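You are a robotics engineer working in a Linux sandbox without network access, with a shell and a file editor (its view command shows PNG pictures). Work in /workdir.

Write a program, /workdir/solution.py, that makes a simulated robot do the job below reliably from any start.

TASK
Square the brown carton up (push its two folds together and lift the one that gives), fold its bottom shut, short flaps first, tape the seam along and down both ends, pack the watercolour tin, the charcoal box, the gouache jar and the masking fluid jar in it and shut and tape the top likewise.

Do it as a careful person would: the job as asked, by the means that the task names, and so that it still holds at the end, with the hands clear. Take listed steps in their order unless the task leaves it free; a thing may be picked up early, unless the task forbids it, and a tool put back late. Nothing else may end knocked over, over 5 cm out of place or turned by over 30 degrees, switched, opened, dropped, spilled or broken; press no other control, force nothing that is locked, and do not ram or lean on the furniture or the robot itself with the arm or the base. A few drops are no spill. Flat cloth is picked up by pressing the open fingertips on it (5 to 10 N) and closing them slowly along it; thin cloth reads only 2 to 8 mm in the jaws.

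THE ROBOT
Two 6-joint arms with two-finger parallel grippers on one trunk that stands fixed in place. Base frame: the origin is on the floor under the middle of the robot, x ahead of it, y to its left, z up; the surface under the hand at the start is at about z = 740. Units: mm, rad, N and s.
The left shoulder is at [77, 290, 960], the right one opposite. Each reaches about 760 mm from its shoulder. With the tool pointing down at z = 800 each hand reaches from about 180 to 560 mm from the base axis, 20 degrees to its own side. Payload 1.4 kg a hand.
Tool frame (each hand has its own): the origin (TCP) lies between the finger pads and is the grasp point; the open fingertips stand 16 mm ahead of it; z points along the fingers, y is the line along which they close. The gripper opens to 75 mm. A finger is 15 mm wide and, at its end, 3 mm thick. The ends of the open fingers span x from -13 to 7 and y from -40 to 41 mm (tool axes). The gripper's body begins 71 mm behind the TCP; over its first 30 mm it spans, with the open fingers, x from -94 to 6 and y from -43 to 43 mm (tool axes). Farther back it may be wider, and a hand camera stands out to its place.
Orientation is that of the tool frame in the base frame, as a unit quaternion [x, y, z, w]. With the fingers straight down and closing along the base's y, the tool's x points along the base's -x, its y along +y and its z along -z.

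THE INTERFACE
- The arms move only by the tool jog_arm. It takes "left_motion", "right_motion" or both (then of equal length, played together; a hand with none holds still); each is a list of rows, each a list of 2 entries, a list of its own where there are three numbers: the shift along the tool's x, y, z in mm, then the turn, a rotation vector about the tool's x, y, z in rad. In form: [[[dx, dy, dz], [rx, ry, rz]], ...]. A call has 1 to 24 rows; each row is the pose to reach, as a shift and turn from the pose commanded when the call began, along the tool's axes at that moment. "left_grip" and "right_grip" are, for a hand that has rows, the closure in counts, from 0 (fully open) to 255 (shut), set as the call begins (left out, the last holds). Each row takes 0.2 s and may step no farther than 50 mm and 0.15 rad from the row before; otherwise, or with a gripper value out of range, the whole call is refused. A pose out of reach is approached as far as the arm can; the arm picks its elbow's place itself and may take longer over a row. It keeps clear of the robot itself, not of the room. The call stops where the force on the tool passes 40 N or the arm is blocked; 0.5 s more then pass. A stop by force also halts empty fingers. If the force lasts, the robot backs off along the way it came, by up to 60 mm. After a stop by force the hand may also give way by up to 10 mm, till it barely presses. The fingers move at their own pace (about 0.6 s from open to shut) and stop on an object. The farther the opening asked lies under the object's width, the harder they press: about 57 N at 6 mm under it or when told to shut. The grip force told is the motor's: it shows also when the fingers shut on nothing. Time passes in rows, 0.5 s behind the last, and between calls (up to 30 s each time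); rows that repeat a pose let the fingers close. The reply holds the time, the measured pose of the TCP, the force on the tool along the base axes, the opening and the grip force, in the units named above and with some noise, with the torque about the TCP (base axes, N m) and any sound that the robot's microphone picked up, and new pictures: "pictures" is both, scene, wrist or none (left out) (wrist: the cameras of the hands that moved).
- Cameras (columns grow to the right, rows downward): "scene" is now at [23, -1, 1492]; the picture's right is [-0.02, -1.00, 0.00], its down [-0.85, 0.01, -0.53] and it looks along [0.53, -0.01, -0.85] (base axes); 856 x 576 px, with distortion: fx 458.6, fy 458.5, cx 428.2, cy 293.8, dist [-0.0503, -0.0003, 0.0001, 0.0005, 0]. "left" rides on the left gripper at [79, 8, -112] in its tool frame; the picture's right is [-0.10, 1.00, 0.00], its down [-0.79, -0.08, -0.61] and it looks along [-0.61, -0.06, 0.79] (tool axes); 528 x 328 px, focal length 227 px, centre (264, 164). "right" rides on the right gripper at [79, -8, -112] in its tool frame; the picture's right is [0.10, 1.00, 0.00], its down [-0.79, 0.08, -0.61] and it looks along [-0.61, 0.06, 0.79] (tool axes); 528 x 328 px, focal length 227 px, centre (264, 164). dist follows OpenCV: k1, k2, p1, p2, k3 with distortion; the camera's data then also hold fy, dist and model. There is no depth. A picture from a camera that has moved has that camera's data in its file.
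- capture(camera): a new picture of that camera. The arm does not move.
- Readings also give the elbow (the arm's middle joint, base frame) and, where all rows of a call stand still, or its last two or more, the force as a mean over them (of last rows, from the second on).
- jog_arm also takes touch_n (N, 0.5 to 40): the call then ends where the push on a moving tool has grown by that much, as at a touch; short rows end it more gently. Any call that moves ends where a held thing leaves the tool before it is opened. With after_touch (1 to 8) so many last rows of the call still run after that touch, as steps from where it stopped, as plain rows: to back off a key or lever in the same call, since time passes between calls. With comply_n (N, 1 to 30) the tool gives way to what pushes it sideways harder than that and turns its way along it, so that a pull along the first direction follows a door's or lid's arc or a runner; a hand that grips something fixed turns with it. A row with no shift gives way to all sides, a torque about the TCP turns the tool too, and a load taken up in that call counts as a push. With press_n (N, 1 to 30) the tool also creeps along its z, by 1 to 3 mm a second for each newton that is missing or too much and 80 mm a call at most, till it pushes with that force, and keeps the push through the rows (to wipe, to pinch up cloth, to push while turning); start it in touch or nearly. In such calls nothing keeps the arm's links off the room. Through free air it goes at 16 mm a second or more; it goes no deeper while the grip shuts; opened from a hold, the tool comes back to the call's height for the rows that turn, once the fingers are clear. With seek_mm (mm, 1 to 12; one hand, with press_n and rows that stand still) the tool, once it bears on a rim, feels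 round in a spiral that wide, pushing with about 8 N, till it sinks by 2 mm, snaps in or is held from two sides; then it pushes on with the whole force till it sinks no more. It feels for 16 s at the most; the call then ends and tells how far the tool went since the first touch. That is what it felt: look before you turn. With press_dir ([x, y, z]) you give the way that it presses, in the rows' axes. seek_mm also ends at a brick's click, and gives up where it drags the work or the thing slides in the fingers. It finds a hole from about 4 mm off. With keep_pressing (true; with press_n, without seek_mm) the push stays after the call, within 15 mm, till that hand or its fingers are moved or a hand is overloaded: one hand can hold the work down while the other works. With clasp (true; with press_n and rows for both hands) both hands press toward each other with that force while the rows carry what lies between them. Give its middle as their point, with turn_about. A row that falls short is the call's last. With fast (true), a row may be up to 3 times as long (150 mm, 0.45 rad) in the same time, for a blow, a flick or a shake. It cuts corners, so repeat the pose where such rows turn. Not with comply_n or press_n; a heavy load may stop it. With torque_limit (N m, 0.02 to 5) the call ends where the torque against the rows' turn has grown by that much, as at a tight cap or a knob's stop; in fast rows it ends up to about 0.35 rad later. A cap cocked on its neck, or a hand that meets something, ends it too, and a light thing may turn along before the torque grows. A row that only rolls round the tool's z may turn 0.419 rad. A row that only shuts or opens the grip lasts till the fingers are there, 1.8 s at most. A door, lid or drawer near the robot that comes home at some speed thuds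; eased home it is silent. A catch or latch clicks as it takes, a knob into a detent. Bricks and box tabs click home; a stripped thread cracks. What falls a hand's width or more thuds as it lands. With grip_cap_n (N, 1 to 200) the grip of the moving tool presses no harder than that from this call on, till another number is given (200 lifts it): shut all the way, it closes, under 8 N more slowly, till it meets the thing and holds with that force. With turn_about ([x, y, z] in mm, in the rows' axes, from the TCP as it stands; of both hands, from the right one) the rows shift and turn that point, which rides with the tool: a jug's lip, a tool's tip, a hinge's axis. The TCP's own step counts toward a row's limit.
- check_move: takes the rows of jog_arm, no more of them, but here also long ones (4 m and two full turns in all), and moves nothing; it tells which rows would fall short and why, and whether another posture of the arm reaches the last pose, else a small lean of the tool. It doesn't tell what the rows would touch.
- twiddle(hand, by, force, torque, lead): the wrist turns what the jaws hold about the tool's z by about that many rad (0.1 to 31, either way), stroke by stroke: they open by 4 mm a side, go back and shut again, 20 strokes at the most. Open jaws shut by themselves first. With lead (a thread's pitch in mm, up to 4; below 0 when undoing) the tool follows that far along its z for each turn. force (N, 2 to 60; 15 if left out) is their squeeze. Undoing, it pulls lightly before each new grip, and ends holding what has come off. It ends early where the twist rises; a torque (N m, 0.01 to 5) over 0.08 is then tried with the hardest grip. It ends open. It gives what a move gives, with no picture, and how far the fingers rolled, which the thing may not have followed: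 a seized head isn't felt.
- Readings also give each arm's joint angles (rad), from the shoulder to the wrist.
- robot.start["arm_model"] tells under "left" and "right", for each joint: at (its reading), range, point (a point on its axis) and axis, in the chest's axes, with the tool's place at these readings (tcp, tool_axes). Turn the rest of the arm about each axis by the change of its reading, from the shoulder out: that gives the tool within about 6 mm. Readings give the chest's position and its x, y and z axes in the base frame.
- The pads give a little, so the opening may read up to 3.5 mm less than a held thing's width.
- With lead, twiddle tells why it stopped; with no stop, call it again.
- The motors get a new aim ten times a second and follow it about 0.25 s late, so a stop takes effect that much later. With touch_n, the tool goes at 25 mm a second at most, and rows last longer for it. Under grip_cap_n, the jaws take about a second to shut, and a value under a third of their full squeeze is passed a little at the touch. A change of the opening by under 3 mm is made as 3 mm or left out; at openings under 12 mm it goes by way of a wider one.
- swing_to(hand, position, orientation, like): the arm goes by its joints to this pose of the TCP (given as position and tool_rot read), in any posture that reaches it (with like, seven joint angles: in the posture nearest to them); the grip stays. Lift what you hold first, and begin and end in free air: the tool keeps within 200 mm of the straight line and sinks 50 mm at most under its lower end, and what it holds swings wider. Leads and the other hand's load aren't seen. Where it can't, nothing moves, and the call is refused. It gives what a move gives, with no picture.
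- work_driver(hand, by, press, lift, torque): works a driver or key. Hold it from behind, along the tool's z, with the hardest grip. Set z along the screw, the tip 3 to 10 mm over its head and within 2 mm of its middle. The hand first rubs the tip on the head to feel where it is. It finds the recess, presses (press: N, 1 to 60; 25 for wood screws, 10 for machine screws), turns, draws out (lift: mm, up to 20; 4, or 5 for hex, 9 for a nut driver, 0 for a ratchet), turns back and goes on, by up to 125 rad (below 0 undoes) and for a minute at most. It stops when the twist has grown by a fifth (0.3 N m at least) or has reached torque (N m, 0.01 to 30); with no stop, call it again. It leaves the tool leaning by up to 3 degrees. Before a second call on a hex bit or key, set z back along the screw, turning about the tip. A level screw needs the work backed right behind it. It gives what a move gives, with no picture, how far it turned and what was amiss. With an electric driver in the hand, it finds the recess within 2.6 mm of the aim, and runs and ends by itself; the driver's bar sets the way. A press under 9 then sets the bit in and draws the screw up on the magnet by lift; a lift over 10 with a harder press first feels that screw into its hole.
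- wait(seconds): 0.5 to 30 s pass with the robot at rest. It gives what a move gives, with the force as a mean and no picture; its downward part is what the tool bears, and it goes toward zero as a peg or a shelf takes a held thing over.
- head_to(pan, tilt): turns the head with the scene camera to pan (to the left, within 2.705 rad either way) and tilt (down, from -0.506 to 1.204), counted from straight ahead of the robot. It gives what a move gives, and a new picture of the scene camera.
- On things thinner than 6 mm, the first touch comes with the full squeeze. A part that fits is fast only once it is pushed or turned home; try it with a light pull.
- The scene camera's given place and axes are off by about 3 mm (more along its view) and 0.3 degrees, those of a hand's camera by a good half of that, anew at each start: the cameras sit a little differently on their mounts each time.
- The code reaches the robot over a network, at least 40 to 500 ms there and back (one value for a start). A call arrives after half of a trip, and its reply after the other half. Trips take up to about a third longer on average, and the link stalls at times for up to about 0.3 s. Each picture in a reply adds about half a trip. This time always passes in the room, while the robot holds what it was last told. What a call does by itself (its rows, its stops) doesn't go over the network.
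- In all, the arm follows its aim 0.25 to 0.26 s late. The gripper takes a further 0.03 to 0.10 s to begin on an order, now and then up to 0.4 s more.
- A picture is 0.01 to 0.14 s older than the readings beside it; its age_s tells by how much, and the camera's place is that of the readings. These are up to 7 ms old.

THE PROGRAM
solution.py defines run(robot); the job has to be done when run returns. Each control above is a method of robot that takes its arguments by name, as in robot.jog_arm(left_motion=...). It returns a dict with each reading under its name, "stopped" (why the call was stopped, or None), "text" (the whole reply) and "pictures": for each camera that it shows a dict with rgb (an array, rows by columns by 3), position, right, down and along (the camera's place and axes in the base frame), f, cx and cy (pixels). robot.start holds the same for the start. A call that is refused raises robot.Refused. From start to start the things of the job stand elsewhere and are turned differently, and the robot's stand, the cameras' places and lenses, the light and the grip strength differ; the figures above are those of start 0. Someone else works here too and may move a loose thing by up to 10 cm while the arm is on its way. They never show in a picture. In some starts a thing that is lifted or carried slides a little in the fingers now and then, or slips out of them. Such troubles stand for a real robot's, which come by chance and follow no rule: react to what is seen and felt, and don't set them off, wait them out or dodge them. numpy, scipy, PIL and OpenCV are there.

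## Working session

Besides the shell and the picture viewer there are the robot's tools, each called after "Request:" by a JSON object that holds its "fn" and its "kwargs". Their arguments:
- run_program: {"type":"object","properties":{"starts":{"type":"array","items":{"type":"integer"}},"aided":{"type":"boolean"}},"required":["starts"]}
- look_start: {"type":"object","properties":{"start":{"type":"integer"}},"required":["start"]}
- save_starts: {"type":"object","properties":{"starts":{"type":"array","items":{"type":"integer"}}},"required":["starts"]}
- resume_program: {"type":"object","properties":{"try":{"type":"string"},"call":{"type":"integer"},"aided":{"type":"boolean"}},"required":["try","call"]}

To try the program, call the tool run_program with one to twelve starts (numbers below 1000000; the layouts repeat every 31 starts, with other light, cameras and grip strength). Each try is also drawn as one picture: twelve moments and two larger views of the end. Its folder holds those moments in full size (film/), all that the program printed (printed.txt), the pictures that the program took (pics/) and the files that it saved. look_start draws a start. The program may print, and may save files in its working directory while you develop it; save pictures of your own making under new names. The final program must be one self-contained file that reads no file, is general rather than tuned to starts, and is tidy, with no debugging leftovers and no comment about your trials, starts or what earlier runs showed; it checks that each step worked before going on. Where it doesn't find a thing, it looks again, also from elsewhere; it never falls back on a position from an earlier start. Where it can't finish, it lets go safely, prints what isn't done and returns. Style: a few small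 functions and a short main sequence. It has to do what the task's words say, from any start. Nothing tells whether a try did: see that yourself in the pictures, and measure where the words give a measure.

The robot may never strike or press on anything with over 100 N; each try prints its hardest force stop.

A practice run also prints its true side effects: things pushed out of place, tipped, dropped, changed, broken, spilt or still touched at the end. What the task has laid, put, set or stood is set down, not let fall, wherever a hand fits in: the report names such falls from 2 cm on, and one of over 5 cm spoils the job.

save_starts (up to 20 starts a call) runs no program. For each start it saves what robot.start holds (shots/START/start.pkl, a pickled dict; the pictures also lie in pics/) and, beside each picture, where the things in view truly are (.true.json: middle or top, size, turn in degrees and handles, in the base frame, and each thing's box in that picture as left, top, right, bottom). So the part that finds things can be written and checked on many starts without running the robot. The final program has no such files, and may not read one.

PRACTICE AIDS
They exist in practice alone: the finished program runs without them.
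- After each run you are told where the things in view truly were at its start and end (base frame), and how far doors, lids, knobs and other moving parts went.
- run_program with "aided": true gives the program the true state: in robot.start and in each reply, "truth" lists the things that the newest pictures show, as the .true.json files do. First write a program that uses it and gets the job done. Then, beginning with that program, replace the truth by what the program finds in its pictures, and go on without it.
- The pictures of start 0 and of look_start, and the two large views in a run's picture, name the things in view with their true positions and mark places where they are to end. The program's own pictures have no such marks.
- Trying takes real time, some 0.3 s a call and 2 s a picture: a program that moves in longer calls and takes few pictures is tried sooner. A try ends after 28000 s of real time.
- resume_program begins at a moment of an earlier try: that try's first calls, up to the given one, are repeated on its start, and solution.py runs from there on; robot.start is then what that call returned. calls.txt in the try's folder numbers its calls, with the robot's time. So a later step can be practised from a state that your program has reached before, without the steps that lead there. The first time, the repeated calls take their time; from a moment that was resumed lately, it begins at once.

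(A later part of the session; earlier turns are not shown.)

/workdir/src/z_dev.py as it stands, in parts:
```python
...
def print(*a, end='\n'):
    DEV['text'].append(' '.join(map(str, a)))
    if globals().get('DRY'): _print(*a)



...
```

Request:
{"fn": "run_program", "kwargs": {"starts": [1022,1023,1024,1025,1026,1027,1028,1029,1030,1031,1032,1033]}}

```text
start 1022: the program ran to its end; ended at 2238 s after 1259 calls; force stops 0; side effects: none; picture: runs/096_start1022/film.png
truly, at the start (base frame, mm): watercolour tin middle [428.0, 28.0, 751.0], turned -4.0 degrees; brown carton inside top [509.0, -192.0, 813.0], turned -106.0 degrees; charcoal box middle [635.0, 84.0, 753.0], turned 107.0 degrees; gouache jar middle [531.0, 120.0, 761.0], turned 71.0 degrees; masking fluid jar middle [642.0, -19.0, 761.0], turned -164.0 degrees; brown carton back bottom flap middle [430.0, -315.0, 751.0], turned to 0.0 degrees (shut 90.0, open 0.0); brown carton right bottom flap middle [426.0, -345.0, 744.0], turned to -0.0 degrees (shut 90.0, open 0.0); brown carton front bottom flap middle [469.0, -181.0, 742.0], turned to 0.0 degrees (shut 90.0, open 0.0); brown carton left bottom flap middle [481.0, -153.0, 748.0], turned to 0.0 degrees (shut 90.0, open 0.0); brown carton back wall middle [513.0, -339.0, 751.0], turned to 178.0 degrees (shut 90.0, open 0.0); brown carton left wall middle [560.0, -175.0, 748.0], turned to 2.0 degrees (shut 90.0, open 0.0); brown carton back top flap middle [596.0, -363.0, 751.0], turned to 0.0 degrees (shut 90.0, open 0.0); brown carton front top flap middle [635.0, -228.0, 742.0], turned to 0.0 degrees (shut 90.0, open 0.0); brown carton left top flap middle [639.0, -198.0, 748.0], turned to 0.0 degrees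 (shut 90.0, open 0.0)
truly, at the end (base frame, mm): brown carton middle [466.0, -71.0, 792.0], turned -36.0 degrees; frame side middle [472.0, -804.0, 827.0], turned -90.0 degrees; frame side middle [472.0, -871.0, 827.0], turned 90.0 degrees; wooden holder middle [472.0, -837.0, 753.0], turned -90.0 degrees
truly, parts that move: brown carton back bottom flap turns from 90 (shut) to 0 (open) degrees: 0 at the start, -2.7 to 90.4 on the way, 90 at the end; brown carton right bottom flap turns from 90 (shut) to 0 (open) degrees: -0 at the start, -0.5 to 162.8 on the way, 89.7 at the end; brown carton front bottom flap turns from 90 (shut) to 0 (open) degrees: 0 at the start, -2.5 to 90.4 on the way, 90 at the end; brown carton left bottom flap turns from 90 (shut) to 0 (open) degrees: 0 at the start, -0.1 to 163.6 on the way, 89.7 at the end; brown carton back wall turns from 90 (shut) to 0 (open) degrees: 178 at the start, 45 to 178 on the way, 91.2 at the end; brown carton left wall turns from 90 (shut) to 0 (open) degrees: 2 at the start, 2 to 135 on the way, 88.8 at the end; brown carton back top flap turns from 90 (shut) to 0 (open) degrees: 0 at the start, -1.4 to 90.4 on the way, 90.1 at the end; brown carton front top flap turns from 90 (shut) to 0 (open) degrees: 0 at the start, -4.9 to 90.4 on the way, 90.3 at the end
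Trouble: a long flap doesn't go down.
Trouble: a long flap doesn't go down.
Trouble: a long flap doesn't go down.
Trouble: a long flap doesn't go down.
Trouble: a long flap doesn't go down.
Trouble: a move ended early: stopped in row 5 (right hand): the held thing left the tool; the commanded pose is now the measured one.
Trouble: no tape comes off the roll.
Trouble: no tape comes off the roll.
The carton is packed and taped.

start 1023: the program ran to its end; ended at 1658 s after 848 calls; force stops 0; side effects: none; picture: runs/096_start1023/film.png
truly, at the start (base frame, mm): watercolour tin middle [321.0, 81.0, 751.0], turned -179.0 degrees; brown carton inside top [519.0, -84.0, 813.0], turned -174.0 degrees; charcoal box middle [435.0, 134.0, 753.0], turned 112.0 degrees; gouache jar middle [561.0, 47.0, 761.0], turned -111.0 degrees; masking fluid jar middle [572.0, 207.0, 761.0], turned 158.0 degrees; brown carton right wall middle [354.0, -147.0, 744.0], turned to 2.0 degrees (shut 90.0, open 0.0); brown carton back wall middle [384.0, -144.0, 751.0], turned to 178.0 degrees (shut 90.0, open 0.0); brown carton right bottom flap middle [346.0, -65.0, 744.0], turned to -0.0 degrees (shut 90.0, open 0.0); brown carton back bottom flap middle [375.0, -58.0, 751.0], turned to 0.0 degrees (shut 90.0, open 0.0); brown carton right top flap middle [363.0, -229.0, 744.0], turned to -0.0 degrees (shut 90.0, open 0.0); brown carton back top flap middle [394.0, -229.0, 751.0], turned to 0.0 degrees (shut 90.0, open 0.0); brown carton front bottom flap middle [514.0, -43.0, 742.0], turned to 0.0 degrees (shut 90.0, open 0.0); brown carton left bottom flap middle [544.0, -43.0, 748.0], turned to 0.0 degrees (shut 90.0, open 0.0); brown carton front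 top flap middle [533.0, -214.0, 742.0], turned to 0.0 degrees (shut 90.0, open 0.0); brown carton left wall middle [553.0, -125.0, 748.0], turned to 2.0 degrees (shut 90.0, open 0.0); brown carton left top flap middle [562.0, -207.0, 748.0], turned to 0.0 degrees (shut 90.0, open 0.0)
truly, at the end (base frame, mm): brown carton middle [454.0, -36.0, 792.0], turned -38.0 degrees; frame side middle [372.0, -754.0, 827.0], turned -90.0 degrees; frame side middle [372.0, -821.0, 827.0], turned 90.0 degrees; wooden holder middle [372.0, -788.0, 753.0], turned -90.0 degrees; red tape gun middle [473.0, -518.0, 769.0], turned 11.0 degrees; glazing sheet middle [525.0, -780.0, 808.0], turned -90.0 degrees
truly, parts that move: brown carton right wall turns from 90 (shut) to 0 (open) degrees: 2 at the start, 2 to 135 on the way, 88.4 at the end; brown carton back wall turns from 90 (shut) to 0 (open) degrees: 178 at the start, 45 to 178 on the way, 91.6 at the end; brown carton right bottom flap turns from 90 (shut) to 0 (open) degrees: -0 at the start, -0.1 to 161.4 on the way, 89.7 at the end; brown carton back bottom flap turns from 90 (shut) to 0 (open) degrees: 0 at the start, -1.6 to 90.4 on the way, 90 at the end; brown carton right top flap turns from 90 (shut) to 0 (open) degrees: -0 at the start, -113 to 164.1 on the way, 90.5 at the end; brown carton back top flap turns from 90 (shut) to 0 (open) degrees: 0 at the start, -1.2 to 90.4 on the way, 90.1 at the end; brown carton front bottom flap turns from 90 (shut) to 0 (open) degrees: 0 at the start, -2.2 to 90.4 on the way, 90 at the end; brown carton left bottom flap turns from 90 (shut) to 0 (open) degrees: 0 at the start, -0.6 to 163.7 on the way, 89.7 at the end
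The carton is packed and taped.

start 1024: the program ran to its end; ended at 1463 s after 846 calls; force stops 0; side effects: none; picture: runs/096_start1024/film.png
truly, at the start (base frame, mm): brown carton middle [402.0, -53.0, 742.0], turned -97.0 degrees; watercolour tin middle [436.0, 133.0, 751.0], turned 90.0 degrees; brown carton inside top [358.0, -48.0, 813.0], turned -97.0 degrees; charcoal box middle [624.0, 222.0, 753.0], turned 26.0 degrees; gouache jar middle [421.0, 218.0, 761.0], turned 131.0 degrees; masking fluid jar middle [577.0, 105.0, 761.0], turned -72.0 degrees; brown carton left bottom flap middle [324.0, -14.0, 748.0], turned to 0.0 degrees (shut 90.0, open 0.0); brown carton front bottom flap middle [317.0, -43.0, 742.0], turned to 0.0 degrees (shut 90.0, open 0.0); brown carton back bottom flap middle [300.0, -182.0, 751.0], turned to 0.0 degrees (shut 90.0, open 0.0); brown carton left wall middle [406.0, -23.0, 748.0], turned to 2.0 degrees (shut 90.0, open 0.0); brown carton back wall middle [386.0, -192.0, 751.0], turned to 178.0 degrees (shut 90.0, open 0.0); brown carton left top flap middle [488.0, -33.0, 748.0], turned to 0.0 degrees (shut 90.0, open 0.0); brown carton front top flap middle [488.0, -63.0, 742.0], turned to 0.0 degrees (shut 90.0, open 0.0); brown carton back top flap middle [472.0, -202.0, 751.0], turned to 0.0 degrees (shut 90.0, open 0.0)
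truly, at the end (base frame, mm): frame side middle [372.0, -704.0, 827.0], turned -90.0 degrees; frame side middle [372.0, -771.0, 827.0], turned 90.0 degrees; wooden holder middle [372.0, -737.0, 753.0], turned -90.0 degrees; glazing sheet middle [525.0, -730.0, 808.0], turned -90.0 degrees; red tape gun middle [505.0, -490.0, 769.0], turned 9.0 degrees; small picture middle [585.0, -730.0, 808.0], turned -90.0 degrees; slotted stand middle [557.0, -730.0, 754.0], turned -90.0 degrees
truly, parts that move: brown carton left bottom flap turns from 90 (shut) to 0 (open) degrees: 0 at the start, 0 to 163.2 on the way, 89.7 at the end; brown carton front bottom flap turns from 90 (shut) to 0 (open) degrees: 0 at the start, -0.7 to 90.4 on the way, 90 at the end; brown carton back bottom flap turns from 90 (shut) to 0 (open) degrees: 0 at the start, -0.3 to 90.4 on the way, 90 at the end; brown carton left wall turns from 90 (shut) to 0 (open) degrees: 2 at the start, 2 to 135 on the way, 88.6 at the end; brown carton back wall turns from 90 (shut) to 0 (open) degrees: 178 at the start, 45 to 178 on the way, 91.4 at the end; brown carton left top flap turns from 90 (shut) to 0 (open) degrees: 0 at the start, -116 to 162.2 on the way, 90.1 at the end; brown carton front top flap turns from 90 (shut) to 0 (open) degrees: 0 at the start, -1.7 to 90.4 on the way, 90.3 at the end; brown carton back top flap turns from 90 (shut) to 0 (open) degrees: 0 at the start, -0.9 to 90.4 on the way, 90.1 at the end
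Trouble: the tape has a gap.
The carton is packed and taped.

start 1025: the program ran to its end; ended at 1302 s after 785 calls; force stops 0; side effects: none; picture: runs/096_start1025/film.png
truly, at the start (base frame, mm): brown carton middle [382.0, -178.0, 742.0], turned -80.0 degrees; watercolour tin middle [353.0, 107.0, 751.0], turned -101.0 degrees; brown carton inside top [338.0, -185.0, 813.0], turned -80.0 degrees; charcoal box middle [234.0, 125.0, 753.0], turned -160.0 degrees; gouache jar middle [441.0, 2.0, 761.0], turned -25.0 degrees; masking fluid jar middle [558.0, 134.0, 761.0], turned -84.0 degrees; brown carton front bottom flap middle [297.0, -193.0, 742.0], turned to 0.0 degrees (shut 90.0, open 0.0); brown carton left bottom flap middle [295.0, -163.0, 748.0], turned to 0.0 degrees (shut 90.0, open 0.0); brown carton back bottom flap middle [322.0, -331.0, 751.0], turned to 0.0 degrees (shut 90.0, open 0.0); brown carton left wall middle [377.0, -148.0, 748.0], turned to 2.0 degrees (shut 90.0, open 0.0); brown carton back wall middle [407.0, -315.0, 751.0], turned to 178.0 degrees (shut 90.0, open 0.0); brown carton left top flap middle [458.0, -133.0, 748.0], turned to 0.0 degrees (shut 90.0, open 0.0); brown carton front top flap middle [467.0, -162.0, 742.0], turned to 0.0 degrees (shut 90.0, open 0.0); brown carton back top flap middle [492.0, -300.0, 751.0], turned to 0.0 degrees (shut 90.0, open 0.0); carton leaflet middle [669.0, -222.0, 873.0], turned -88.0 degrees; red tape gun middle [490.0, -571.0, 769.0], turned 4.0 degrees
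truly, at the end (base frame, mm): brown carton middle [457.0, -70.0, 792.0], turned -38.0 degrees; frame side middle [322.0, -804.0, 827.0], turned -90.0 degrees; frame side middle [322.0, -871.0, 827.0], turned 90.0 degrees; wooden holder middle [322.0, -837.0, 753.0], turned -90.0 degrees; red tape gun middle [488.0, -574.0, 769.0], turned 3.0 degrees; glazing sheet middle [475.0, -830.0, 808.0], turned -90.0 degrees; small picture middle [535.0, -830.0, 808.0], turned -90.0 degrees
truly, parts that move: brown carton front bottom flap turns from 90 (shut) to 0 (open) degrees: 0 at the start, 0 to 90.4 on the way, 90 at the end; brown carton left bottom flap turns from 90 (shut) to 0 (open) degrees: 0 at the start, 0 to 163 on the way, 89.7 at the end; brown carton back bottom flap turns from 90 (shut) to 0 (open) degrees: 0 at the start, 0 to 90.3 on the way, 90 at the end; brown carton left wall turns from 90 (shut) to 0 (open) degrees: 2 at the start, 2 to 135 on the way, 87.2 at the end; brown carton back wall turns from 90 (shut) to 0 (open) degrees: 178 at the start, 45 to 178 on the way, 92.8 at the end; brown carton left top flap turns from 90 (shut) to 0 (open) degrees: 0 at the start, -114.3 to 160.6 on the way, 90 at the end; brown carton front top flap turns from 90 (shut) to 0 (open) degrees: 0 at the start, -1.2 to 90.4 on the way, 90.3 at the end; brown carton back top flap turns from 90 (shut) to 0 (open) degrees: 0 at the start, -0.9 to 90.4 on the way, 90.1 at the end
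The carton is packed and taped.

start 1026: the program ran to its end; ended at 1262 s after 794 calls; force stops 0; side effects: none; picture: runs/096_start1026/film.png
truly, at the start (base frame, mm): brown carton middle [334.0, -238.0, 742.0], turned -86.0 degrees; watercolour tin middle [335.0, -62.0, 751.0], turned -63.0 degrees; brown carton inside top [290.0, -241.0, 813.0], turned -86.0 degrees; charcoal box middle [326.0, 83.0, 753.0], turned 130.0 degrees; gouache jar middle [553.0, 99.0, 761.0], turned 163.0 degrees; masking fluid jar middle [517.0, -80.0, 761.0], turned -9.0 degrees; brown carton left bottom flap middle [250.0, -214.0, 748.0], turned to 0.0 degrees (shut 90.0, open 0.0); brown carton left wall middle [332.0, -208.0, 748.0], turned to 2.0 degrees (shut 90.0, open 0.0); brown carton front bottom flap middle [248.0, -244.0, 742.0], turned to 0.0 degrees (shut 90.0, open 0.0); brown carton back bottom flap middle [258.0, -384.0, 751.0], turned to 0.0 degrees (shut 90.0, open 0.0); brown carton back wall middle [344.0, -378.0, 751.0], turned to 178.0 degrees (shut 90.0, open 0.0); brown carton left top flap middle [414.0, -203.0, 748.0], turned to 0.0 degrees (shut 90.0, open 0.0); brown carton front top flap middle [420.0, -233.0, 742.0], turned to 0.0 degrees (shut 90.0, open 0.0); brown carton back top flap middle [430.0, -372.0, 751.0], turned to 0.0 degrees (shut 90.0, open 0.0); carton leaflet middle [686.0, -213.0, 873.0], turned -96.0 degrees
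truly, at the end (base frame, mm): brown carton middle [458.0, -71.0, 792.0], turned -37.0 degrees; charcoal box middle [398.0, -157.0, 760.0], turned -126.0 degrees; red tape gun middle [462.0, -621.0, 769.0], turned 13.0 degrees; frame side middle [372.0, -854.0, 827.0], turned -90.0 degrees; wooden holder middle [372.0, -888.0, 753.0], turned -90.0 degrees
truly, parts that move: brown carton left bottom flap turns from 90 (shut) to 0 (open) degrees: 0 at the start, 0 to 164.2 on the way, 89.7 at the end; brown carton left wall turns from 90 (shut) to 0 (open) degrees: 2 at the start, 2 to 135 on the way, 87.3 at the end; brown carton front bottom flap turns from 90 (shut) to 0 (open) degrees: 0 at the start, 0 to 90.3 on the way, 90 at the end; brown carton back bottom flap turns from 90 (shut) to 0 (open) degrees: 0 at the start, 0 to 90.3 on the way, 89.9 at the end; brown carton back wall turns from 90 (shut) to 0 (open) degrees: 178 at the start, 45 to 178 on the way, 92.7 at the end; brown carton left top flap turns from 90 (shut) to 0 (open) degrees: 0 at the start, -114.3 to 162 on the way, 90 at the end; brown carton front top flap turns from 90 (shut) to 0 (open) degrees: 0 at the start, -1.5 to 90.3 on the way, 90.3 at the end; brown carton back top flap turns from 90 (shut) to 0 (open) degrees: 0 at the start, -1.2 to 90.4 on the way, 90 at the end
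Trouble: no tape comes off the roll.
The carton is packed and taped.

start 1027: the program ran to its end; ended at 1405 s after 802 calls; force stops 0; side effects: none; picture: runs/096_start1027/film.png
truly, at the start (base frame, mm): brown carton middle [482.0, -230.0, 742.0], turned -90.0 degrees; watercolour tin middle [411.0, 2.0, 751.0], turned 138.0 degrees; brown carton inside top [437.0, -230.0, 813.0], turned -90.0 degrees; charcoal box middle [556.0, -67.0, 753.0], turned 43.0 degrees; gouache jar middle [544.0, 108.0, 761.0], turned -131.0 degrees; masking fluid jar middle [659.0, -42.0, 761.0], turned -160.0 degrees; brown carton left bottom flap middle [400.0, -200.0, 748.0], turned to 0.0 degrees (shut 90.0, open 0.0); brown carton front bottom flap middle [396.0, -230.0, 742.0], turned to 0.0 degrees (shut 90.0, open 0.0); brown carton back bottom flap middle [396.0, -370.0, 751.0], turned to 0.0 degrees (shut 90.0, open 0.0); brown carton left wall middle [482.0, -200.0, 748.0], turned to 2.0 degrees (shut 90.0, open 0.0); brown carton back wall middle [482.0, -370.0, 751.0], turned to 178.0 degrees (shut 90.0, open 0.0); brown carton left top flap middle [564.0, -200.0, 748.0], turned to 0.0 degrees (shut 90.0, open 0.0); brown carton front top flap middle [568.0, -230.0, 742.0], turned to 0.0 degrees (shut 90.0, open 0.0); brown carton back top flap middle [568.0, -370.0, 751.0], turned to 0.0 degrees (shut 90.0, open 0.0)
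truly, at the end (base frame, mm): brown carton middle [458.0, -73.0, 792.0], turned -38.0 degrees; frame side middle [422.0, -854.0, 827.0], turned -90.0 degrees; red tape gun middle [519.0, -619.0, 769.0], turned 10.0 degrees; frame side middle [422.0, -921.0, 827.0], turned 90.0 degrees; wooden holder middle [422.0, -888.0, 753.0], turned -90.0 degrees
truly, parts that move: brown carton left bottom flap turns from 90 (shut) to 0 (open) degrees: 0 at the start, 0 to 163.3 on the way, 89.7 at the end; brown carton front bottom flap turns from 90 (shut) to 0 (open) degrees: 0 at the start, 0 to 90.4 on the way, 90 at the end; brown carton back bottom flap turns from 90 (shut) to 0 (open) degrees: 0 at the start, 0 to 90.3 on the way, 90 at the end; brown carton left wall turns from 90 (shut) to 0 (open) degrees: 2 at the start, 2 to 135 on the way, 87.2 at the end; brown carton back wall turns from 90 (shut) to 0 (open) degrees: 178 at the start, 45 to 178 on the way, 92.8 at the end; brown carton left top flap turns from 90 (shut) to 0 (open) degrees: 0 at the start, -113.5 to 160.5 on the way, 90 at the end; brown carton front top flap turns from 90 (shut) to 0 (open) degrees: 0 at the start, -1.6 to 90.3 on the way, 90.3 at the end; brown carton back top flap turns from 90 (shut) to 0 (open) degrees: 0 at the start, -0.6 to 90.4 on the way, 90.1 at the end
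The carton is packed and taped.

start 1028: the program ran to its end; ended at 1515 s after 781 calls; force stops 0; side effects: none; picture: runs/096_start1028/film.png
truly, at the start (base frame, mm): brown carton middle [383.0, -264.0, 742.0], turned -80.0 degrees; watercolour tin middle [323.0, 24.0, 751.0], turned 91.0 degrees; brown carton inside top [339.0, -271.0, 813.0], turned -80.0 degrees; charcoal box middle [575.0, 43.0, 753.0], turned -178.0 degrees; gouache jar middle [368.0, -81.0, 761.0], turned -96.0 degrees; masking fluid jar middle [270.0, -90.0, 761.0], turned 74.0 degrees; brown carton front bottom flap middle [298.0, -278.0, 742.0], turned to 0.0 degrees (shut 90.0, open 0.0); brown carton left bottom flap middle [297.0, -248.0, 748.0], turned to 0.0 degrees (shut 90.0, open 0.0); brown carton back bottom flap middle [322.0, -416.0, 751.0], turned to 0.0 degrees (shut 90.0, open 0.0); brown carton left wall middle [378.0, -234.0, 748.0], turned to 2.0 degrees (shut 90.0, open 0.0); brown carton back wall middle [407.0, -402.0, 751.0], turned to 178.0 degrees (shut 90.0, open 0.0); brown carton left top flap middle [459.0, -220.0, 748.0], turned to 0.0 degrees (shut 90.0, open 0.0); brown carton front top flap middle [468.0, -249.0, 742.0], turned to 0.0 degrees (shut 90.0, open 0.0); brown carton back top flap middle [492.0, -387.0, 751.0], turned to 0.0 degrees (shut 90.0, open 0.0); red tape gun middle [445.0, -637.0, 769.0], turned 3.0 degrees; carton leaflet middle [712.0, -334.0, 873.0], turned -95.0 degrees
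truly, at the end (base frame, mm): brown carton middle [458.0, -67.0, 792.0], turned -38.0 degrees; charcoal box middle [401.0, -151.0, 760.0], turned 51.0 degrees; red tape gun middle [451.0, -638.0, 769.0], turned 2.0 degrees; frame side middle [322.0, -854.0, 827.0], turned -90.0 degrees; frame side middle [322.0, -921.0, 827.0], turned 90.0 degrees; wooden holder middle [322.0, -888.0, 753.0], turned -90.0 degrees; glazing sheet middle [475.0, -880.0, 808.0], turned -90.0 degrees
truly, parts that move: brown carton front bottom flap turns from 90 (shut) to 0 (open) degrees: 0 at the start, 0 to 90.4 on the way, 90.1 at the end; brown carton left bottom flap turns from 90 (shut) to 0 (open) degrees: 0 at the start, 0 to 164.5 on the way, 89.7 at the end; brown carton back bottom flap turns from 90 (shut) to 0 (open) degrees: 0 at the start, 0 to 90.4 on the way, 90 at the end; brown carton left wall turns from 90 (shut) to 0 (open) degrees: 2 at the start, 2 to 135 on the way, 87.2 at the end; brown carton back wall turns from 90 (shut) to 0 (open) degrees: 178 at the start, 45 to 178 on the way, 92.8 at the end; brown carton left top flap turns from 90 (shut) to 0 (open) degrees: 0 at the start, -113.2 to 161.3 on the way, 90 at the end; brown carton front top flap turns from 90 (shut) to 0 (open) degrees: 0 at the start, -1.5 to 90.3 on the way, 90.3 at the end; brown carton back top flap turns from 90 (shut) to 0 (open) degrees: 0 at the start, -1.3 to 90.4 on the way, 90.1 at the end
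The carton is packed and taped.

start 1029: the program ran to its end; ended at 1411 s after 790 calls; force stops 0; side effects: none; picture: runs/096_start1029/film.png
truly, at the start (base frame, mm): watercolour tin middle [308.0, 27.0, 751.0], turned -91.0 degrees; brown carton inside top [409.0, -159.0, 813.0], turned -89.0 degrees; charcoal box middle [456.0, 169.0, 753.0], turned 58.0 degrees; gouache jar middle [461.0, 6.0, 761.0], turned 9.0 degrees; masking fluid jar middle [666.0, 88.0, 761.0], turned -138.0 degrees; brown carton front bottom flap middle [368.0, -160.0, 742.0], turned to 0.0 degrees (shut 90.0, open 0.0); brown carton left bottom flap middle [371.0, -129.0, 748.0], turned to 0.0 degrees (shut 90.0, open 0.0); brown carton back bottom flap middle [369.0, -300.0, 751.0], turned to 0.0 degrees (shut 90.0, open 0.0); brown carton left wall middle [454.0, -129.0, 748.0], turned to 2.0 degrees (shut 90.0, open 0.0); brown carton back wall middle [455.0, -299.0, 751.0], turned to 178.0 degrees (shut 90.0, open 0.0); brown carton left top flap middle [536.0, -128.0, 748.0], turned to 0.0 degrees (shut 90.0, open 0.0); brown carton front top flap middle [540.0, -158.0, 742.0], turned to 0.0 degrees (shut 90.0, open 0.0); brown carton back top flap middle [542.0, -298.0, 751.0], turned to 0.0 degrees (shut 90.0, open 0.0); carton leaflet middle [707.0, -201.0, 873.0], turned -87.0 degrees; red tape gun middle [561.0, -521.0, 769.0], turned 2.0 degrees
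truly, at the end (base frame, mm): brown carton middle [507.0, -145.0, 792.0], turned -106.0 degrees; watercolour tin middle [465.0, -132.0, 758.0], turned -16.0 degrees; gouache jar middle [467.0, -136.0, 790.0], turned -66.0 degrees; frame side middle [372.0, -754.0, 827.0], turned -90.0 degrees; frame side middle [372.0, -821.0, 827.0], turned 90.0 degrees; red tape gun middle [461.0, -484.0, 769.0], turned 49.0 degrees; wooden holder middle [372.0, -788.0, 753.0], turned -90.0 degrees; glazing sheet middle [525.0, -780.0, 808.0], turned -90.0 degrees; brown carton right wall middle [409.0, -226.0, 793.0], turned to 87.2 degrees (shut 90.0, open 0.0); brown carton right top flap middle [418.0, -192.0, 840.0], turned to 89.6 degrees (shut 90.0, open 0.0)
truly, parts that move: brown carton front bottom flap turns from 90 (shut) to 0 (open) degrees: 0 at the start, 0 to 90.4 on the way, 90 at the end; brown carton left bottom flap turns from 90 (shut) to 0 (open) degrees: 0 at the start, 0 to 163.5 on the way, 89.7 at the end; brown carton back bottom flap turns from 90 (shut) to 0 (open) degrees: 0 at the start, 0 to 90.3 on the way, 89.9 at the end; brown carton left wall turns from 90 (shut) to 0 (open) degrees: 2 at the start, 2 to 135 on the way, 87.2 at the end; brown carton back wall turns from 90 (shut) to 0 (open) degrees: 178 at the start, 45 to 178 on the way, 92.8 at the end; brown carton left top flap turns from 90 (shut) to 0 (open) degrees: 0 at the start, -115.4 to 161 on the way, 88.9 at the end; brown carton front top flap turns from 90 (shut) to 0 (open) degrees: 0 at the start, -1.2 to 78 on the way, 40.3 at the end; brown carton back top flap turns from 90 (shut) to 0 (open) degrees: 0 at the start, -6.6 to 5.4 on the way, -1.5 at the end
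Trouble: a long flap doesn't go down.
Trouble: a long flap doesn't go down.
Trouble: a long flap doesn't go down.
Trouble: a long flap doesn't go down.
Trouble: a long flap doesn't go down.
Trouble: a long flap doesn't go down.
Not done: folding the long top flaps; taping the top; putting the tape gun back

start 1030: the program ran to its end; ended at 1523 s after 806 calls; force stops 0; side effects: none; picture: runs/096_start1030/film.png
truly, at the start (base frame, mm): watercolour tin middle [401.0, -51.0, 751.0], turned -63.0 degrees; brown carton inside top [344.0, -230.0, 813.0], turned -98.0 degrees; charcoal box middle [334.0, 54.0, 753.0], turned 101.0 degrees; gouache jar middle [620.0, 69.0, 761.0], turned -119.0 degrees; masking fluid jar middle [539.0, 11.0, 761.0], turned 151.0 degrees; brown carton back wall middle [367.0, -375.0, 751.0], turned to 178.0 degrees (shut 90.0, open 0.0); brown carton left wall middle [392.0, -207.0, 748.0], turned to 2.0 degrees (shut 90.0, open 0.0); brown carton back bottom flap middle [282.0, -363.0, 751.0], turned to 0.0 degrees (shut 90.0, open 0.0); brown carton front bottom flap middle [302.0, -224.0, 742.0], turned to 0.0 degrees (shut 90.0, open 0.0); brown carton left bottom flap middle [311.0, -195.0, 748.0], turned to 0.0 degrees (shut 90.0, open 0.0); brown carton back top flap middle [453.0, -388.0, 751.0], turned to 0.0 degrees (shut 90.0, open 0.0); brown carton front top flap middle [473.0, -249.0, 742.0], turned to 0.0 degrees (shut 90.0, open 0.0); brown carton left top flap middle [474.0, -219.0, 748.0], turned to 0.0 degrees (shut 90.0, open 0.0); red tape gun middle [460.0, -658.0, 769.0], turned 21.0 degrees
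truly, at the end (base frame, mm): brown carton middle [457.0, -75.0, 792.0], turned -37.0 degrees; frame side middle [372.0, -854.0, 827.0], turned -90.0 degrees; red tape gun middle [469.0, -658.0, 769.0], turned 19.0 degrees; frame side middle [372.0, -921.0, 827.0], turned 90.0 degrees; wooden holder middle [372.0, -888.0, 753.0], turned -90.0 degrees
truly, parts that move: brown carton back wall turns from 90 (shut) to 0 (open) degrees: 178 at the start, 45 to 178 on the way, 92.8 at the end; brown carton left wall turns from 90 (shut) to 0 (open) degrees: 2 at the start, 2 to 135 on the way, 87.2 at the end; brown carton back bottom flap turns from 90 (shut) to 0 (open) degrees: 0 at the start, -3.1 to 90.4 on the way, 89.9 at the end; brown carton front bottom flap turns from 90 (shut) to 0 (open) degrees: 0 at the start, -2.9 to 90.4 on the way, 90 at the end; brown carton left bottom flap turns from 90 (shut) to 0 (open) degrees: 0 at the start, 0 to 164.4 on the way, 89.7 at the end; brown carton back top flap turns from 90 (shut) to 0 (open) degrees: 0 at the start, -0.7 to 90.3 on the way, 90 at the end; brown carton front top flap turns from 90 (shut) to 0 (open) degrees: 0 at the start, -2 to 90.4 on the way, 90.3 at the end; brown carton left top flap turns from 90 (shut) to 0 (open) degrees: 0 at the start, -113.5 to 161.2 on the way, 90 at the end
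Trouble: the watercolour tin has been moved.
Trouble: the masking fluid jar isn't in the fingers.
The carton is packed and taped.

start 1031: the program ran to its end; ended at 1330 s after 827 calls; force stops 0; side effects: none; picture: runs/096_start1031/film.png
truly, at the start (base frame, mm): watercolour tin middle [426.0, -52.0, 751.0], turned -84.0 degrees; brown carton inside top [552.0, -171.0, 813.0], turned -152.0 degrees; charcoal box middle [491.0, 69.0, 753.0], turned -146.0 degrees; gouache jar middle [673.0, -51.0, 761.0], turned -110.0 degrees; masking fluid jar middle [639.0, 26.0, 761.0], turned 14.0 degrees; brown carton back bottom flap middle [409.0, -200.0, 751.0], turned to 0.0 degrees (shut 90.0, open 0.0); brown carton back wall middle [450.0, -276.0, 751.0], turned to 178.0 degrees (shut 90.0, open 0.0); brown carton front bottom flap middle [533.0, -134.0, 742.0], turned to 0.0 degrees (shut 90.0, open 0.0); brown carton left bottom flap middle [561.0, -123.0, 748.0], turned to 0.0 degrees (shut 90.0, open 0.0); brown carton back top flap middle [490.0, -352.0, 751.0], turned to 0.0 degrees (shut 90.0, open 0.0); brown carton left wall middle [600.0, -196.0, 748.0], turned to 2.0 degrees (shut 90.0, open 0.0); brown carton left top flap middle [639.0, -269.0, 748.0], turned to 0.0 degrees (shut 90.0, open 0.0)
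truly, at the end (base frame, mm): brown carton middle [462.0, -70.0, 792.0], turned -38.0 degrees; red tape gun middle [539.0, -636.0, 769.0], turned 7.0 degrees; frame side middle [472.0, -854.0, 827.0], turned -90.0 degrees
truly, parts that move: brown carton back bottom flap turns from 90 (shut) to 0 (open) degrees: 0 at the start, 0 to 90.3 on the way, 90 at the end; brown carton back wall turns from 90 (shut) to 0 (open) degrees: 178 at the start, 45 to 178 on the way, 92.6 at the end; brown carton front bottom flap turns from 90 (shut) to 0 (open) degrees: 0 at the start, 0 to 90.4 on the way, 90 at the end; brown carton left bottom flap turns from 90 (shut) to 0 (open) degrees: 0 at the start, 0 to 164.2 on the way, 89.7 at the end; brown carton back top flap turns from 90 (shut) to 0 (open) degrees: 0 at the start, -0.8 to 90.4 on the way, 90.1 at the end; brown carton left wall turns from 90 (shut) to 0 (open) degrees: 2 at the start, 2 to 135 on the way, 87.4 at the end; brown carton left top flap turns from 90 (shut) to 0 (open) degrees: 0 at the start, -114.4 to 161.2 on the way, 90 at the end; brown carton front top flap turns from 90 (shut) to 0 (open) degrees: 0 at the start, -3.5 to 90.3 on the way, 90.3 at the end
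Trouble: the watercolour tin has been moved.
The carton is packed and taped.

start 1032: the program ran to its end; ended at 1379 s after 802 calls; force stops 0; side effects: none; picture: runs/096_start1032/film.png
truly, at the start (base frame, mm): brown carton middle [527.0, -119.0, 742.0], turned -112.0 degrees; watercolour tin middle [431.0, 147.0, 751.0], turned -105.0 degrees; brown carton inside top [486.0, -102.0, 813.0], turned -112.0 degrees; charcoal box middle [538.0, 268.0, 753.0], turned 90.0 degrees; gouache jar middle [560.0, 110.0, 761.0], turned -83.0 degrees; masking fluid jar middle [566.0, 189.0, 761.0], turned 133.0 degrees; brown carton back bottom flap middle [394.0, -215.0, 751.0], turned to 0.0 degrees (shut 90.0, open 0.0); brown carton front bottom flap middle [448.0, -86.0, 742.0], turned to 0.0 degrees (shut 90.0, open 0.0); brown carton left bottom flap middle [463.0, -60.0, 748.0], turned to 0.0 degrees (shut 90.0, open 0.0); brown carton back wall middle [474.0, -248.0, 751.0], turned to 178.0 degrees (shut 90.0, open 0.0); brown carton left wall middle [539.0, -91.0, 748.0], turned to 2.0 degrees (shut 90.0, open 0.0); brown carton back top flap middle [554.0, -281.0, 751.0], turned to 0.0 degrees (shut 90.0, open 0.0); brown carton left top flap middle [615.0, -122.0, 748.0], turned to 0.0 degrees (shut 90.0, open 0.0)
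truly, at the end (base frame, mm): brown carton middle [453.0, 11.0, 792.0], turned -38.0 degrees; charcoal box middle [392.0, -76.0, 760.0], turned -128.0 degrees; frame side middle [422.0, -704.0, 827.0], turned -90.0 degrees; frame side middle [422.0, -771.0, 827.0], turned 90.0 degrees; wooden holder middle [422.0, -737.0, 753.0], turned -90.0 degrees; red tape gun middle [477.0, -468.0, 769.0], turned 10.0 degrees; glazing sheet middle [575.0, -730.0, 808.0], turned -90.0 degrees
truly, parts that move: brown carton back bottom flap turns from 90 (shut) to 0 (open) degrees: 0 at the start, 0 to 90.3 on the way, 90 at the end; brown carton front bottom flap turns from 90 (shut) to 0 (open) degrees: 0 at the start, 0 to 90.3 on the way, 90 at the end; brown carton left bottom flap turns from 90 (shut) to 0 (open) degrees: 0 at the start, 0 to 164.4 on the way, 89.7 at the end; brown carton back wall turns from 90 (shut) to 0 (open) degrees: 178 at the start, 45 to 178 on the way, 92.8 at the end; brown carton left wall turns from 90 (shut) to 0 (open) degrees: 2 at the start, 2 to 135 on the way, 87.2 at the end; brown carton back top flap turns from 90 (shut) to 0 (open) degrees: 0 at the start, -1.4 to 90.4 on the way, 90.1 at the end; brown carton left top flap turns from 90 (shut) to 0 (open) degrees: 0 at the start, -119 to 161.3 on the way, 90.2 at the end; brown carton front top flap turns from 90 (shut) to 0 (open) degrees: 0 at the start, -1.6 to 90.3 on the way, 90.3 at the end
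Trouble: a long flap doesn't go down.
The carton is packed and taped.

start 1033: the program ran to its end; ended at 1221 s after 776 calls; force stops 0; side effects: none; picture: runs/096_start1033/film.png
truly, at the start (base frame, mm): brown carton middle [395.0, -116.0, 742.0], turned -74.0 degrees; watercolour tin middle [442.0, 97.0, 751.0], turned -102.0 degrees; brown carton inside top [352.0, -128.0, 813.0], turned -74.0 degrees; charcoal box middle [318.0, 196.0, 753.0], turned 33.0 degrees; gouache jar middle [550.0, 71.0, 761.0], turned -10.0 degrees; masking fluid jar middle [614.0, 150.0, 761.0], turned -50.0 degrees; brown carton left bottom flap middle [308.0, -110.0, 748.0], turned to 0.0 degrees (shut 90.0, open 0.0); brown carton front bottom flap middle [312.0, -140.0, 742.0], turned to 0.0 degrees (shut 90.0, open 0.0); brown carton left wall middle [387.0, -87.0, 748.0], turned to 2.0 degrees (shut 90.0, open 0.0); brown carton back bottom flap middle [352.0, -274.0, 751.0], turned to 0.0 degrees (shut 90.0, open 0.0); brown carton left top flap middle [466.0, -64.0, 748.0], turned to 0.0 degrees (shut 90.0, open 0.0); brown carton front top flap middle [478.0, -92.0, 742.0], turned to 0.0 degrees (shut 90.0, open 0.0); brown carton back wall middle [434.0, -250.0, 751.0], turned to 178.0 degrees (shut 90.0, open 0.0); brown carton back top flap middle [517.0, -226.0, 751.0], turned to 0.0 degrees (shut 90.0, open 0.0); carton leaflet middle [714.0, -179.0, 873.0], turned -91.0 degrees
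truly, at the end (base frame, mm): brown carton middle [453.0, -45.0, 792.0], turned -38.0 degrees; frame side middle [372.0, -704.0, 827.0], turned -90.0 degrees; frame side middle [372.0, -771.0, 827.0], turned 90.0 degrees; wooden holder middle [372.0, -737.0, 753.0], turned -90.0 degrees; glazing sheet middle [525.0, -730.0, 808.0], turned -90.0 degrees; red tape gun middle [492.0, -509.0, 769.0], turned 10.0 degrees; small picture middle [585.0, -730.0, 808.0], turned -90.0 degrees; slotted stand middle [557.0, -730.0, 754.0], turned -90.0 degrees
truly, parts that move: brown carton left bottom flap turns from 90 (shut) to 0 (open) degrees: 0 at the start, 0 to 163.6 on the way, 89.7 at the end; brown carton front bottom flap turns from 90 (shut) to 0 (open) degrees: 0 at the start, -0.2 to 90.3 on the way, 90 at the end; brown carton left wall turns from 90 (shut) to 0 (open) degrees: 2 at the start, 2 to 135 on the way, 88.1 at the end; brown carton back bottom flap turns from 90 (shut) to 0 (open) degrees: 0 at the start, 0 to 90.3 on the way, 90 at the end; brown carton left top flap turns from 90 (shut) to 0 (open) degrees: 0 at the start, -114.4 to 162.2 on the way, 90 at the end; brown carton front top flap turns from 90 (shut) to 0 (open) degrees: 0 at the start, -1.4 to 90.4 on the way, 90.3 at the end; brown carton back wall turns from 90 (shut) to 0 (open) degrees: 178 at the start, 45 to 178 on the way, 91.9 at the end; brown carton back top flap turns from 90 (shut) to 0 (open) degrees: 0 at the start, -1 to 90.4 on the way, 90.1 at the end
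The carton is packed and taped.
```

```bash
cd /workdir; cp solution.py solution_096.py; ls runs/096_start1029 runs/096_start1029/film; ls runs/096_start1029/pics | wc -l; ls runs/096_start1029/pics | tail -70 | grep png | tr '\n' ' '; cat x/t64.py; tail -5 runs/096_start1029/calls.txt | cut -c1-300
```

```text
runs/096_start1029:
calls.txt
film
film.png
pics
printed.txt
solution.py

runs/096_start1029/film:
00_0s.png
01_581s.png
02_750s.png
03_889s.png
04_973s.png
05_1053s.png
06_1117s.png
07_1209s.png
08_1256s.png
09_1287s.png
10_1332s.png
11_1411s.png
460
660_scene.png 661_scene.png 664_left.png 665_right.png 666_scene.png 684_scene.png 685_scene.png 688_left.png 689_right.png 690_scene.png 708_scene.png 709_scene.png 712_left.png 713_right.png 714_scene.png 715_scene.png 734_scene.png 735_scene.png 737_left.png 738_right.png 739_scene.png 752_scene.png 754_left.png 755_right.png 756_scene.png 774_scene.png 775_scene.png 778_left.png 779_right.png 780_scene.png 798_scene.png 799_scene.png 802_left.png 803_right.png 804_scene.png from core import *
import os
d='../runs/'+sys.argv[1]+'/pics/'; ims=[]
Z=float(os.environ.get("Z",1.6))
x0,y0,x1,y1=map(int,sys.argv[2].split(','))
for k in sys.argv[3:]:
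    im=loadpic(d+'%03d_scene.png'%int(k))['rgb'][y0:y1,x0:x1].copy()
    im=cv2.resize(im,None,fx=Z,fy=Z,interpolation=cv2.INTER_CUBIC)
    cv2.putText(im,k,(5,20),0,0.7,(255,255,0),2); ims.append(im)
sheet(ims,4,scale=1)
786 1397.8 s swing_to
787 1400.8 s jog_arm
788 1401.8 s swing_to
789 1407.6 s jog_arm
790 1411.0 s jog_arm
```

View /workdir/runs/096_start1029/film.png

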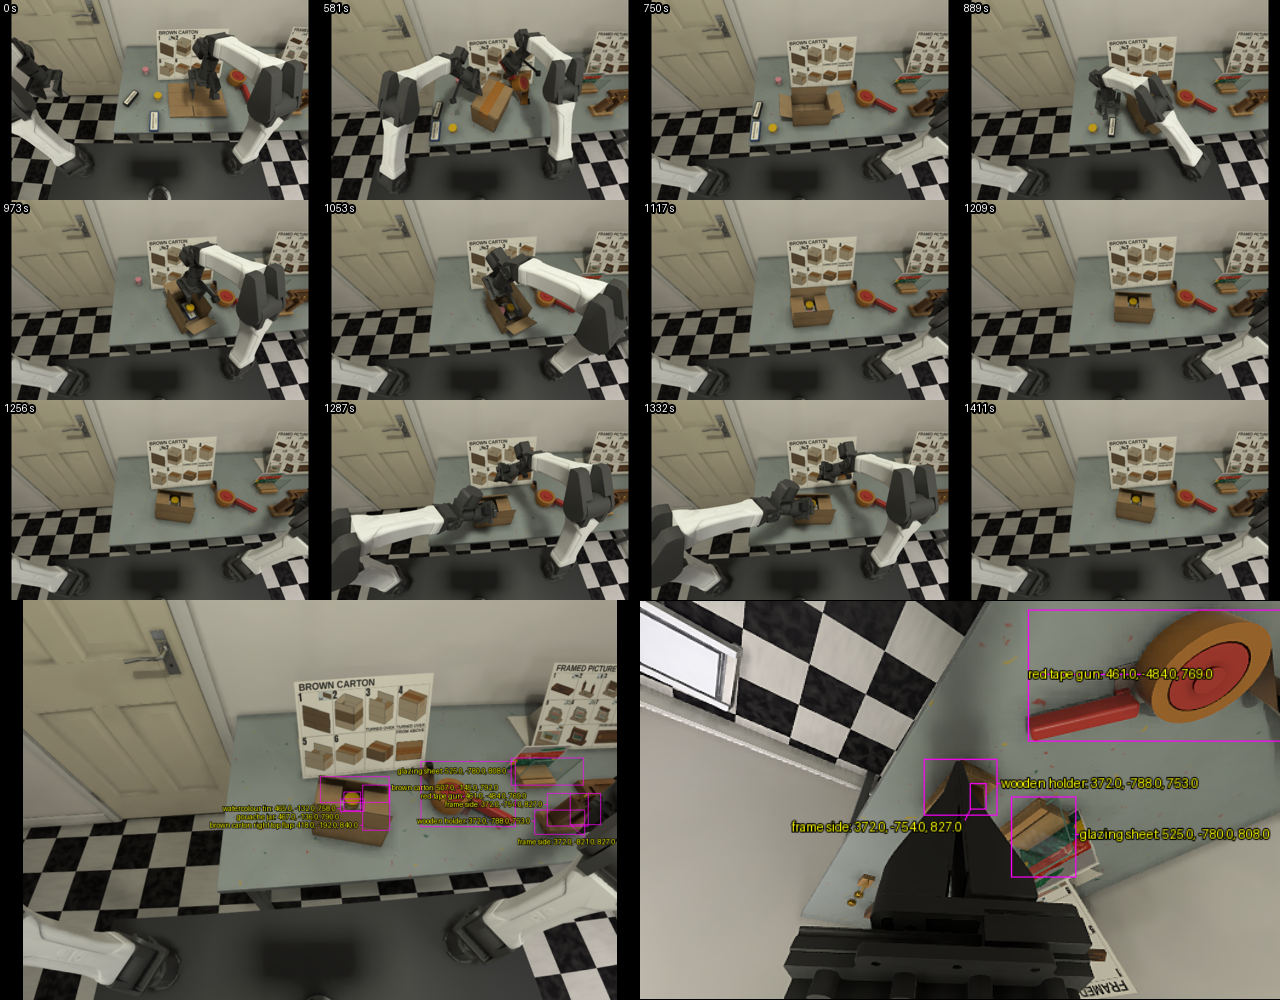

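```bash
cd /workdir/x; rm -f a.png b.png; python3 - <<'EOF'
import cv2,glob,numpy as np
ims=[]
for n in range(1022,1034):
    d='../runs/096_start%d/'%n
    f=sorted(glob.glob(d+'film/*.png'))[-1]
    im=cv2.imread(f); h,w=im.shape[:2]
    ims.append((n,im))
print(ims[0][1].shape)
out=[]
for n,im in ims:
    c=im[170:400,330:660] if im.shape[1]>800 else im
    c=cv2.resize(c,(430,300),interpolation=cv2.INTER_CUBIC); cv2.putText(c,str(n),(5,20),0,0.7,(0,255,255),2); out.append(c)
cv2.imwrite('a.png',np.vstack([np.hstack(out[i:i+4]) for i in (0,4,8)]))
d='../runs/096_start1029/film/'
cv2.imwrite('b.png',np.hstack([cv2.resize(cv2.imread(d+f)[100:400,300:620],None,fx=1.7,fy=1.7,interpolation=cv2.INTER_CUBIC) for f in ('06_1117s.png','09_1287s.png','10_1332s.png')]))
EOF
awk '$1>=640' ../runs/096_start1029/calls.txt | awk '{printf "%s:%s:%s ", $1,$2,substr($4,1,3)}'; grep -c . ../runs/096_start1022/calls.txt; cat ../runs/096_start1022/printed.txt
```

```text
(400, 640, 3)
640:1137.0:jog 641:1138.3:jog 642:1139.8:jog 643:1141.2:jog 644:1142.5:jog 645:1143.9:jog 646:1145.5:jog 647:1148.5:jog 648:1149.5:swi 649:1152.4:jog 650:1153.4:swi 651:1159.2:jog 652:1163.0:jog 653:1163.3:cap 654:1163.7:cap 655:1170.3:jog 656:1174.1:jog 657:1174.4:cap 658:1174.8:cap 659:1175.2:cap 660:1177.6:jog 661:1178.8:jog 662:1180.2:jog 663:1181.4:jog 664:1182.6:jog 665:1183.9:jog 666:1185.3:jog 667:1186.7:jog 668:1188.1:jog 669:1189.5:jog 670:1191.0:jog 671:1194.0:jog 672:1195.0:swi 673:1198.0:jog 674:1199.0:swi 675:1204.8:jog 676:1208.3:jog 677:1208.6:cap 678:1209.0:cap 679:1215.8:jog 680:1219.4:jog 681:1219.7:cap 682:1220.1:cap 683:1220.5:cap 684:1221.1:cap 685:1222.7:jog 686:1224.8:jog 687:1226.0:jog 688:1227.4:jog 689:1228.6:jog 690:1229.8:jog 691:1231.2:jog 692:1232.5:jog 693:1233.9:jog 694:1235.3:jog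 695:1236.7:jog 696:1238.3:jog 697:1241.3:jog 698:1242.2:swi 699:1245.4:jog 700:1246.4:swi 701:1252.3:jog 702:1255.6:jog 703:1255.9:cap 704:1256.4:cap 705:1263.3:jog 706:1263.5:cap 707:1264.0:cap 708:1264.4:cap 709:1266.3:jog 710:1267.5:jog 711:1268.8:jog 712:1270.2:jog 713:1271.4:jog 714:1272.6:jog 715:1273.8:jog 716:1275.0:jog 717:1275.9:jog 718:1277.0:jog 719:1278.6:jog 720:1280.2:jog 721:1280.5:cap 722:1285.7:jog 723:1286.0:cap 724:1286.4:cap 725:1286.8:cap 726:1289.2:jog 727:1290.4:jog 728:1291.8:jog 729:1293.0:jog 730:1294.2:jog 731:1295.5:jog 732:1296.9:jog 733:1298.3:jog 734:1299.7:jog 735:1301.1:jog 736:1302.7:jog 737:1305.7:jog 738:1306.6:swi 739:1309.6:jog 740:1310.6:swi 741:1316.4:jog 742:1320.0:jog 743:1320.2:cap 744:1320.7:cap 745:1327.5:jog 746:1331.3:jog 747:1331.5:cap 748:1332.0:cap 749:1332.4:cap 750:1334.8:jog 751:1336.0:jog 752:1337.4:jog 753:1338.6:jog 754:1339.8:jog 755:1341.2:jog 756:1342.5:jog 757:1343.9:jog 758:1345.3:jog 759:1346.7:jog 760:1348.3:jog 761:1351.3:jog 762:1352.2:swi 763:1355.2:jog 764:1356.2:swi 765:1362.2:jog 766:1365.8:jog 767:1366.1:cap 768:1366.5:cap 769:1373.3:jog 770:1376.9:jog 771:1377.2:cap 772:1377.6:cap 773:1378.0:cap 774:1380.4:jog 775:1381.6:jog 776:1383.0:jog 777:1384.2:jog 778:1385.4:jog 779:1386.8:jog 780:1388.1:jog 781:1389.5:jog 782:1390.9:jog 783:1392.3:jog 784:1393.9:jog 785:1396.9:jog 786:1397.8:swi 787:1400.8:jog 788:1401.8:swi 789:1407.6:jog 790:1411.0:jog 1259
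Trouble: a long flap doesn't go down.
Trouble: a long flap doesn't go down.
Trouble: a long flap doesn't go down.
Trouble: a long flap doesn't go down.
Trouble: a long flap doesn't go down.
Trouble: a move ended early: stopped in row 5 (right hand): the held thing left the tool; the commanded pose is now the measured one.
Trouble: no tape comes off the roll.
Trouble: no tape comes off the roll.
The carton is packed and taped.
```

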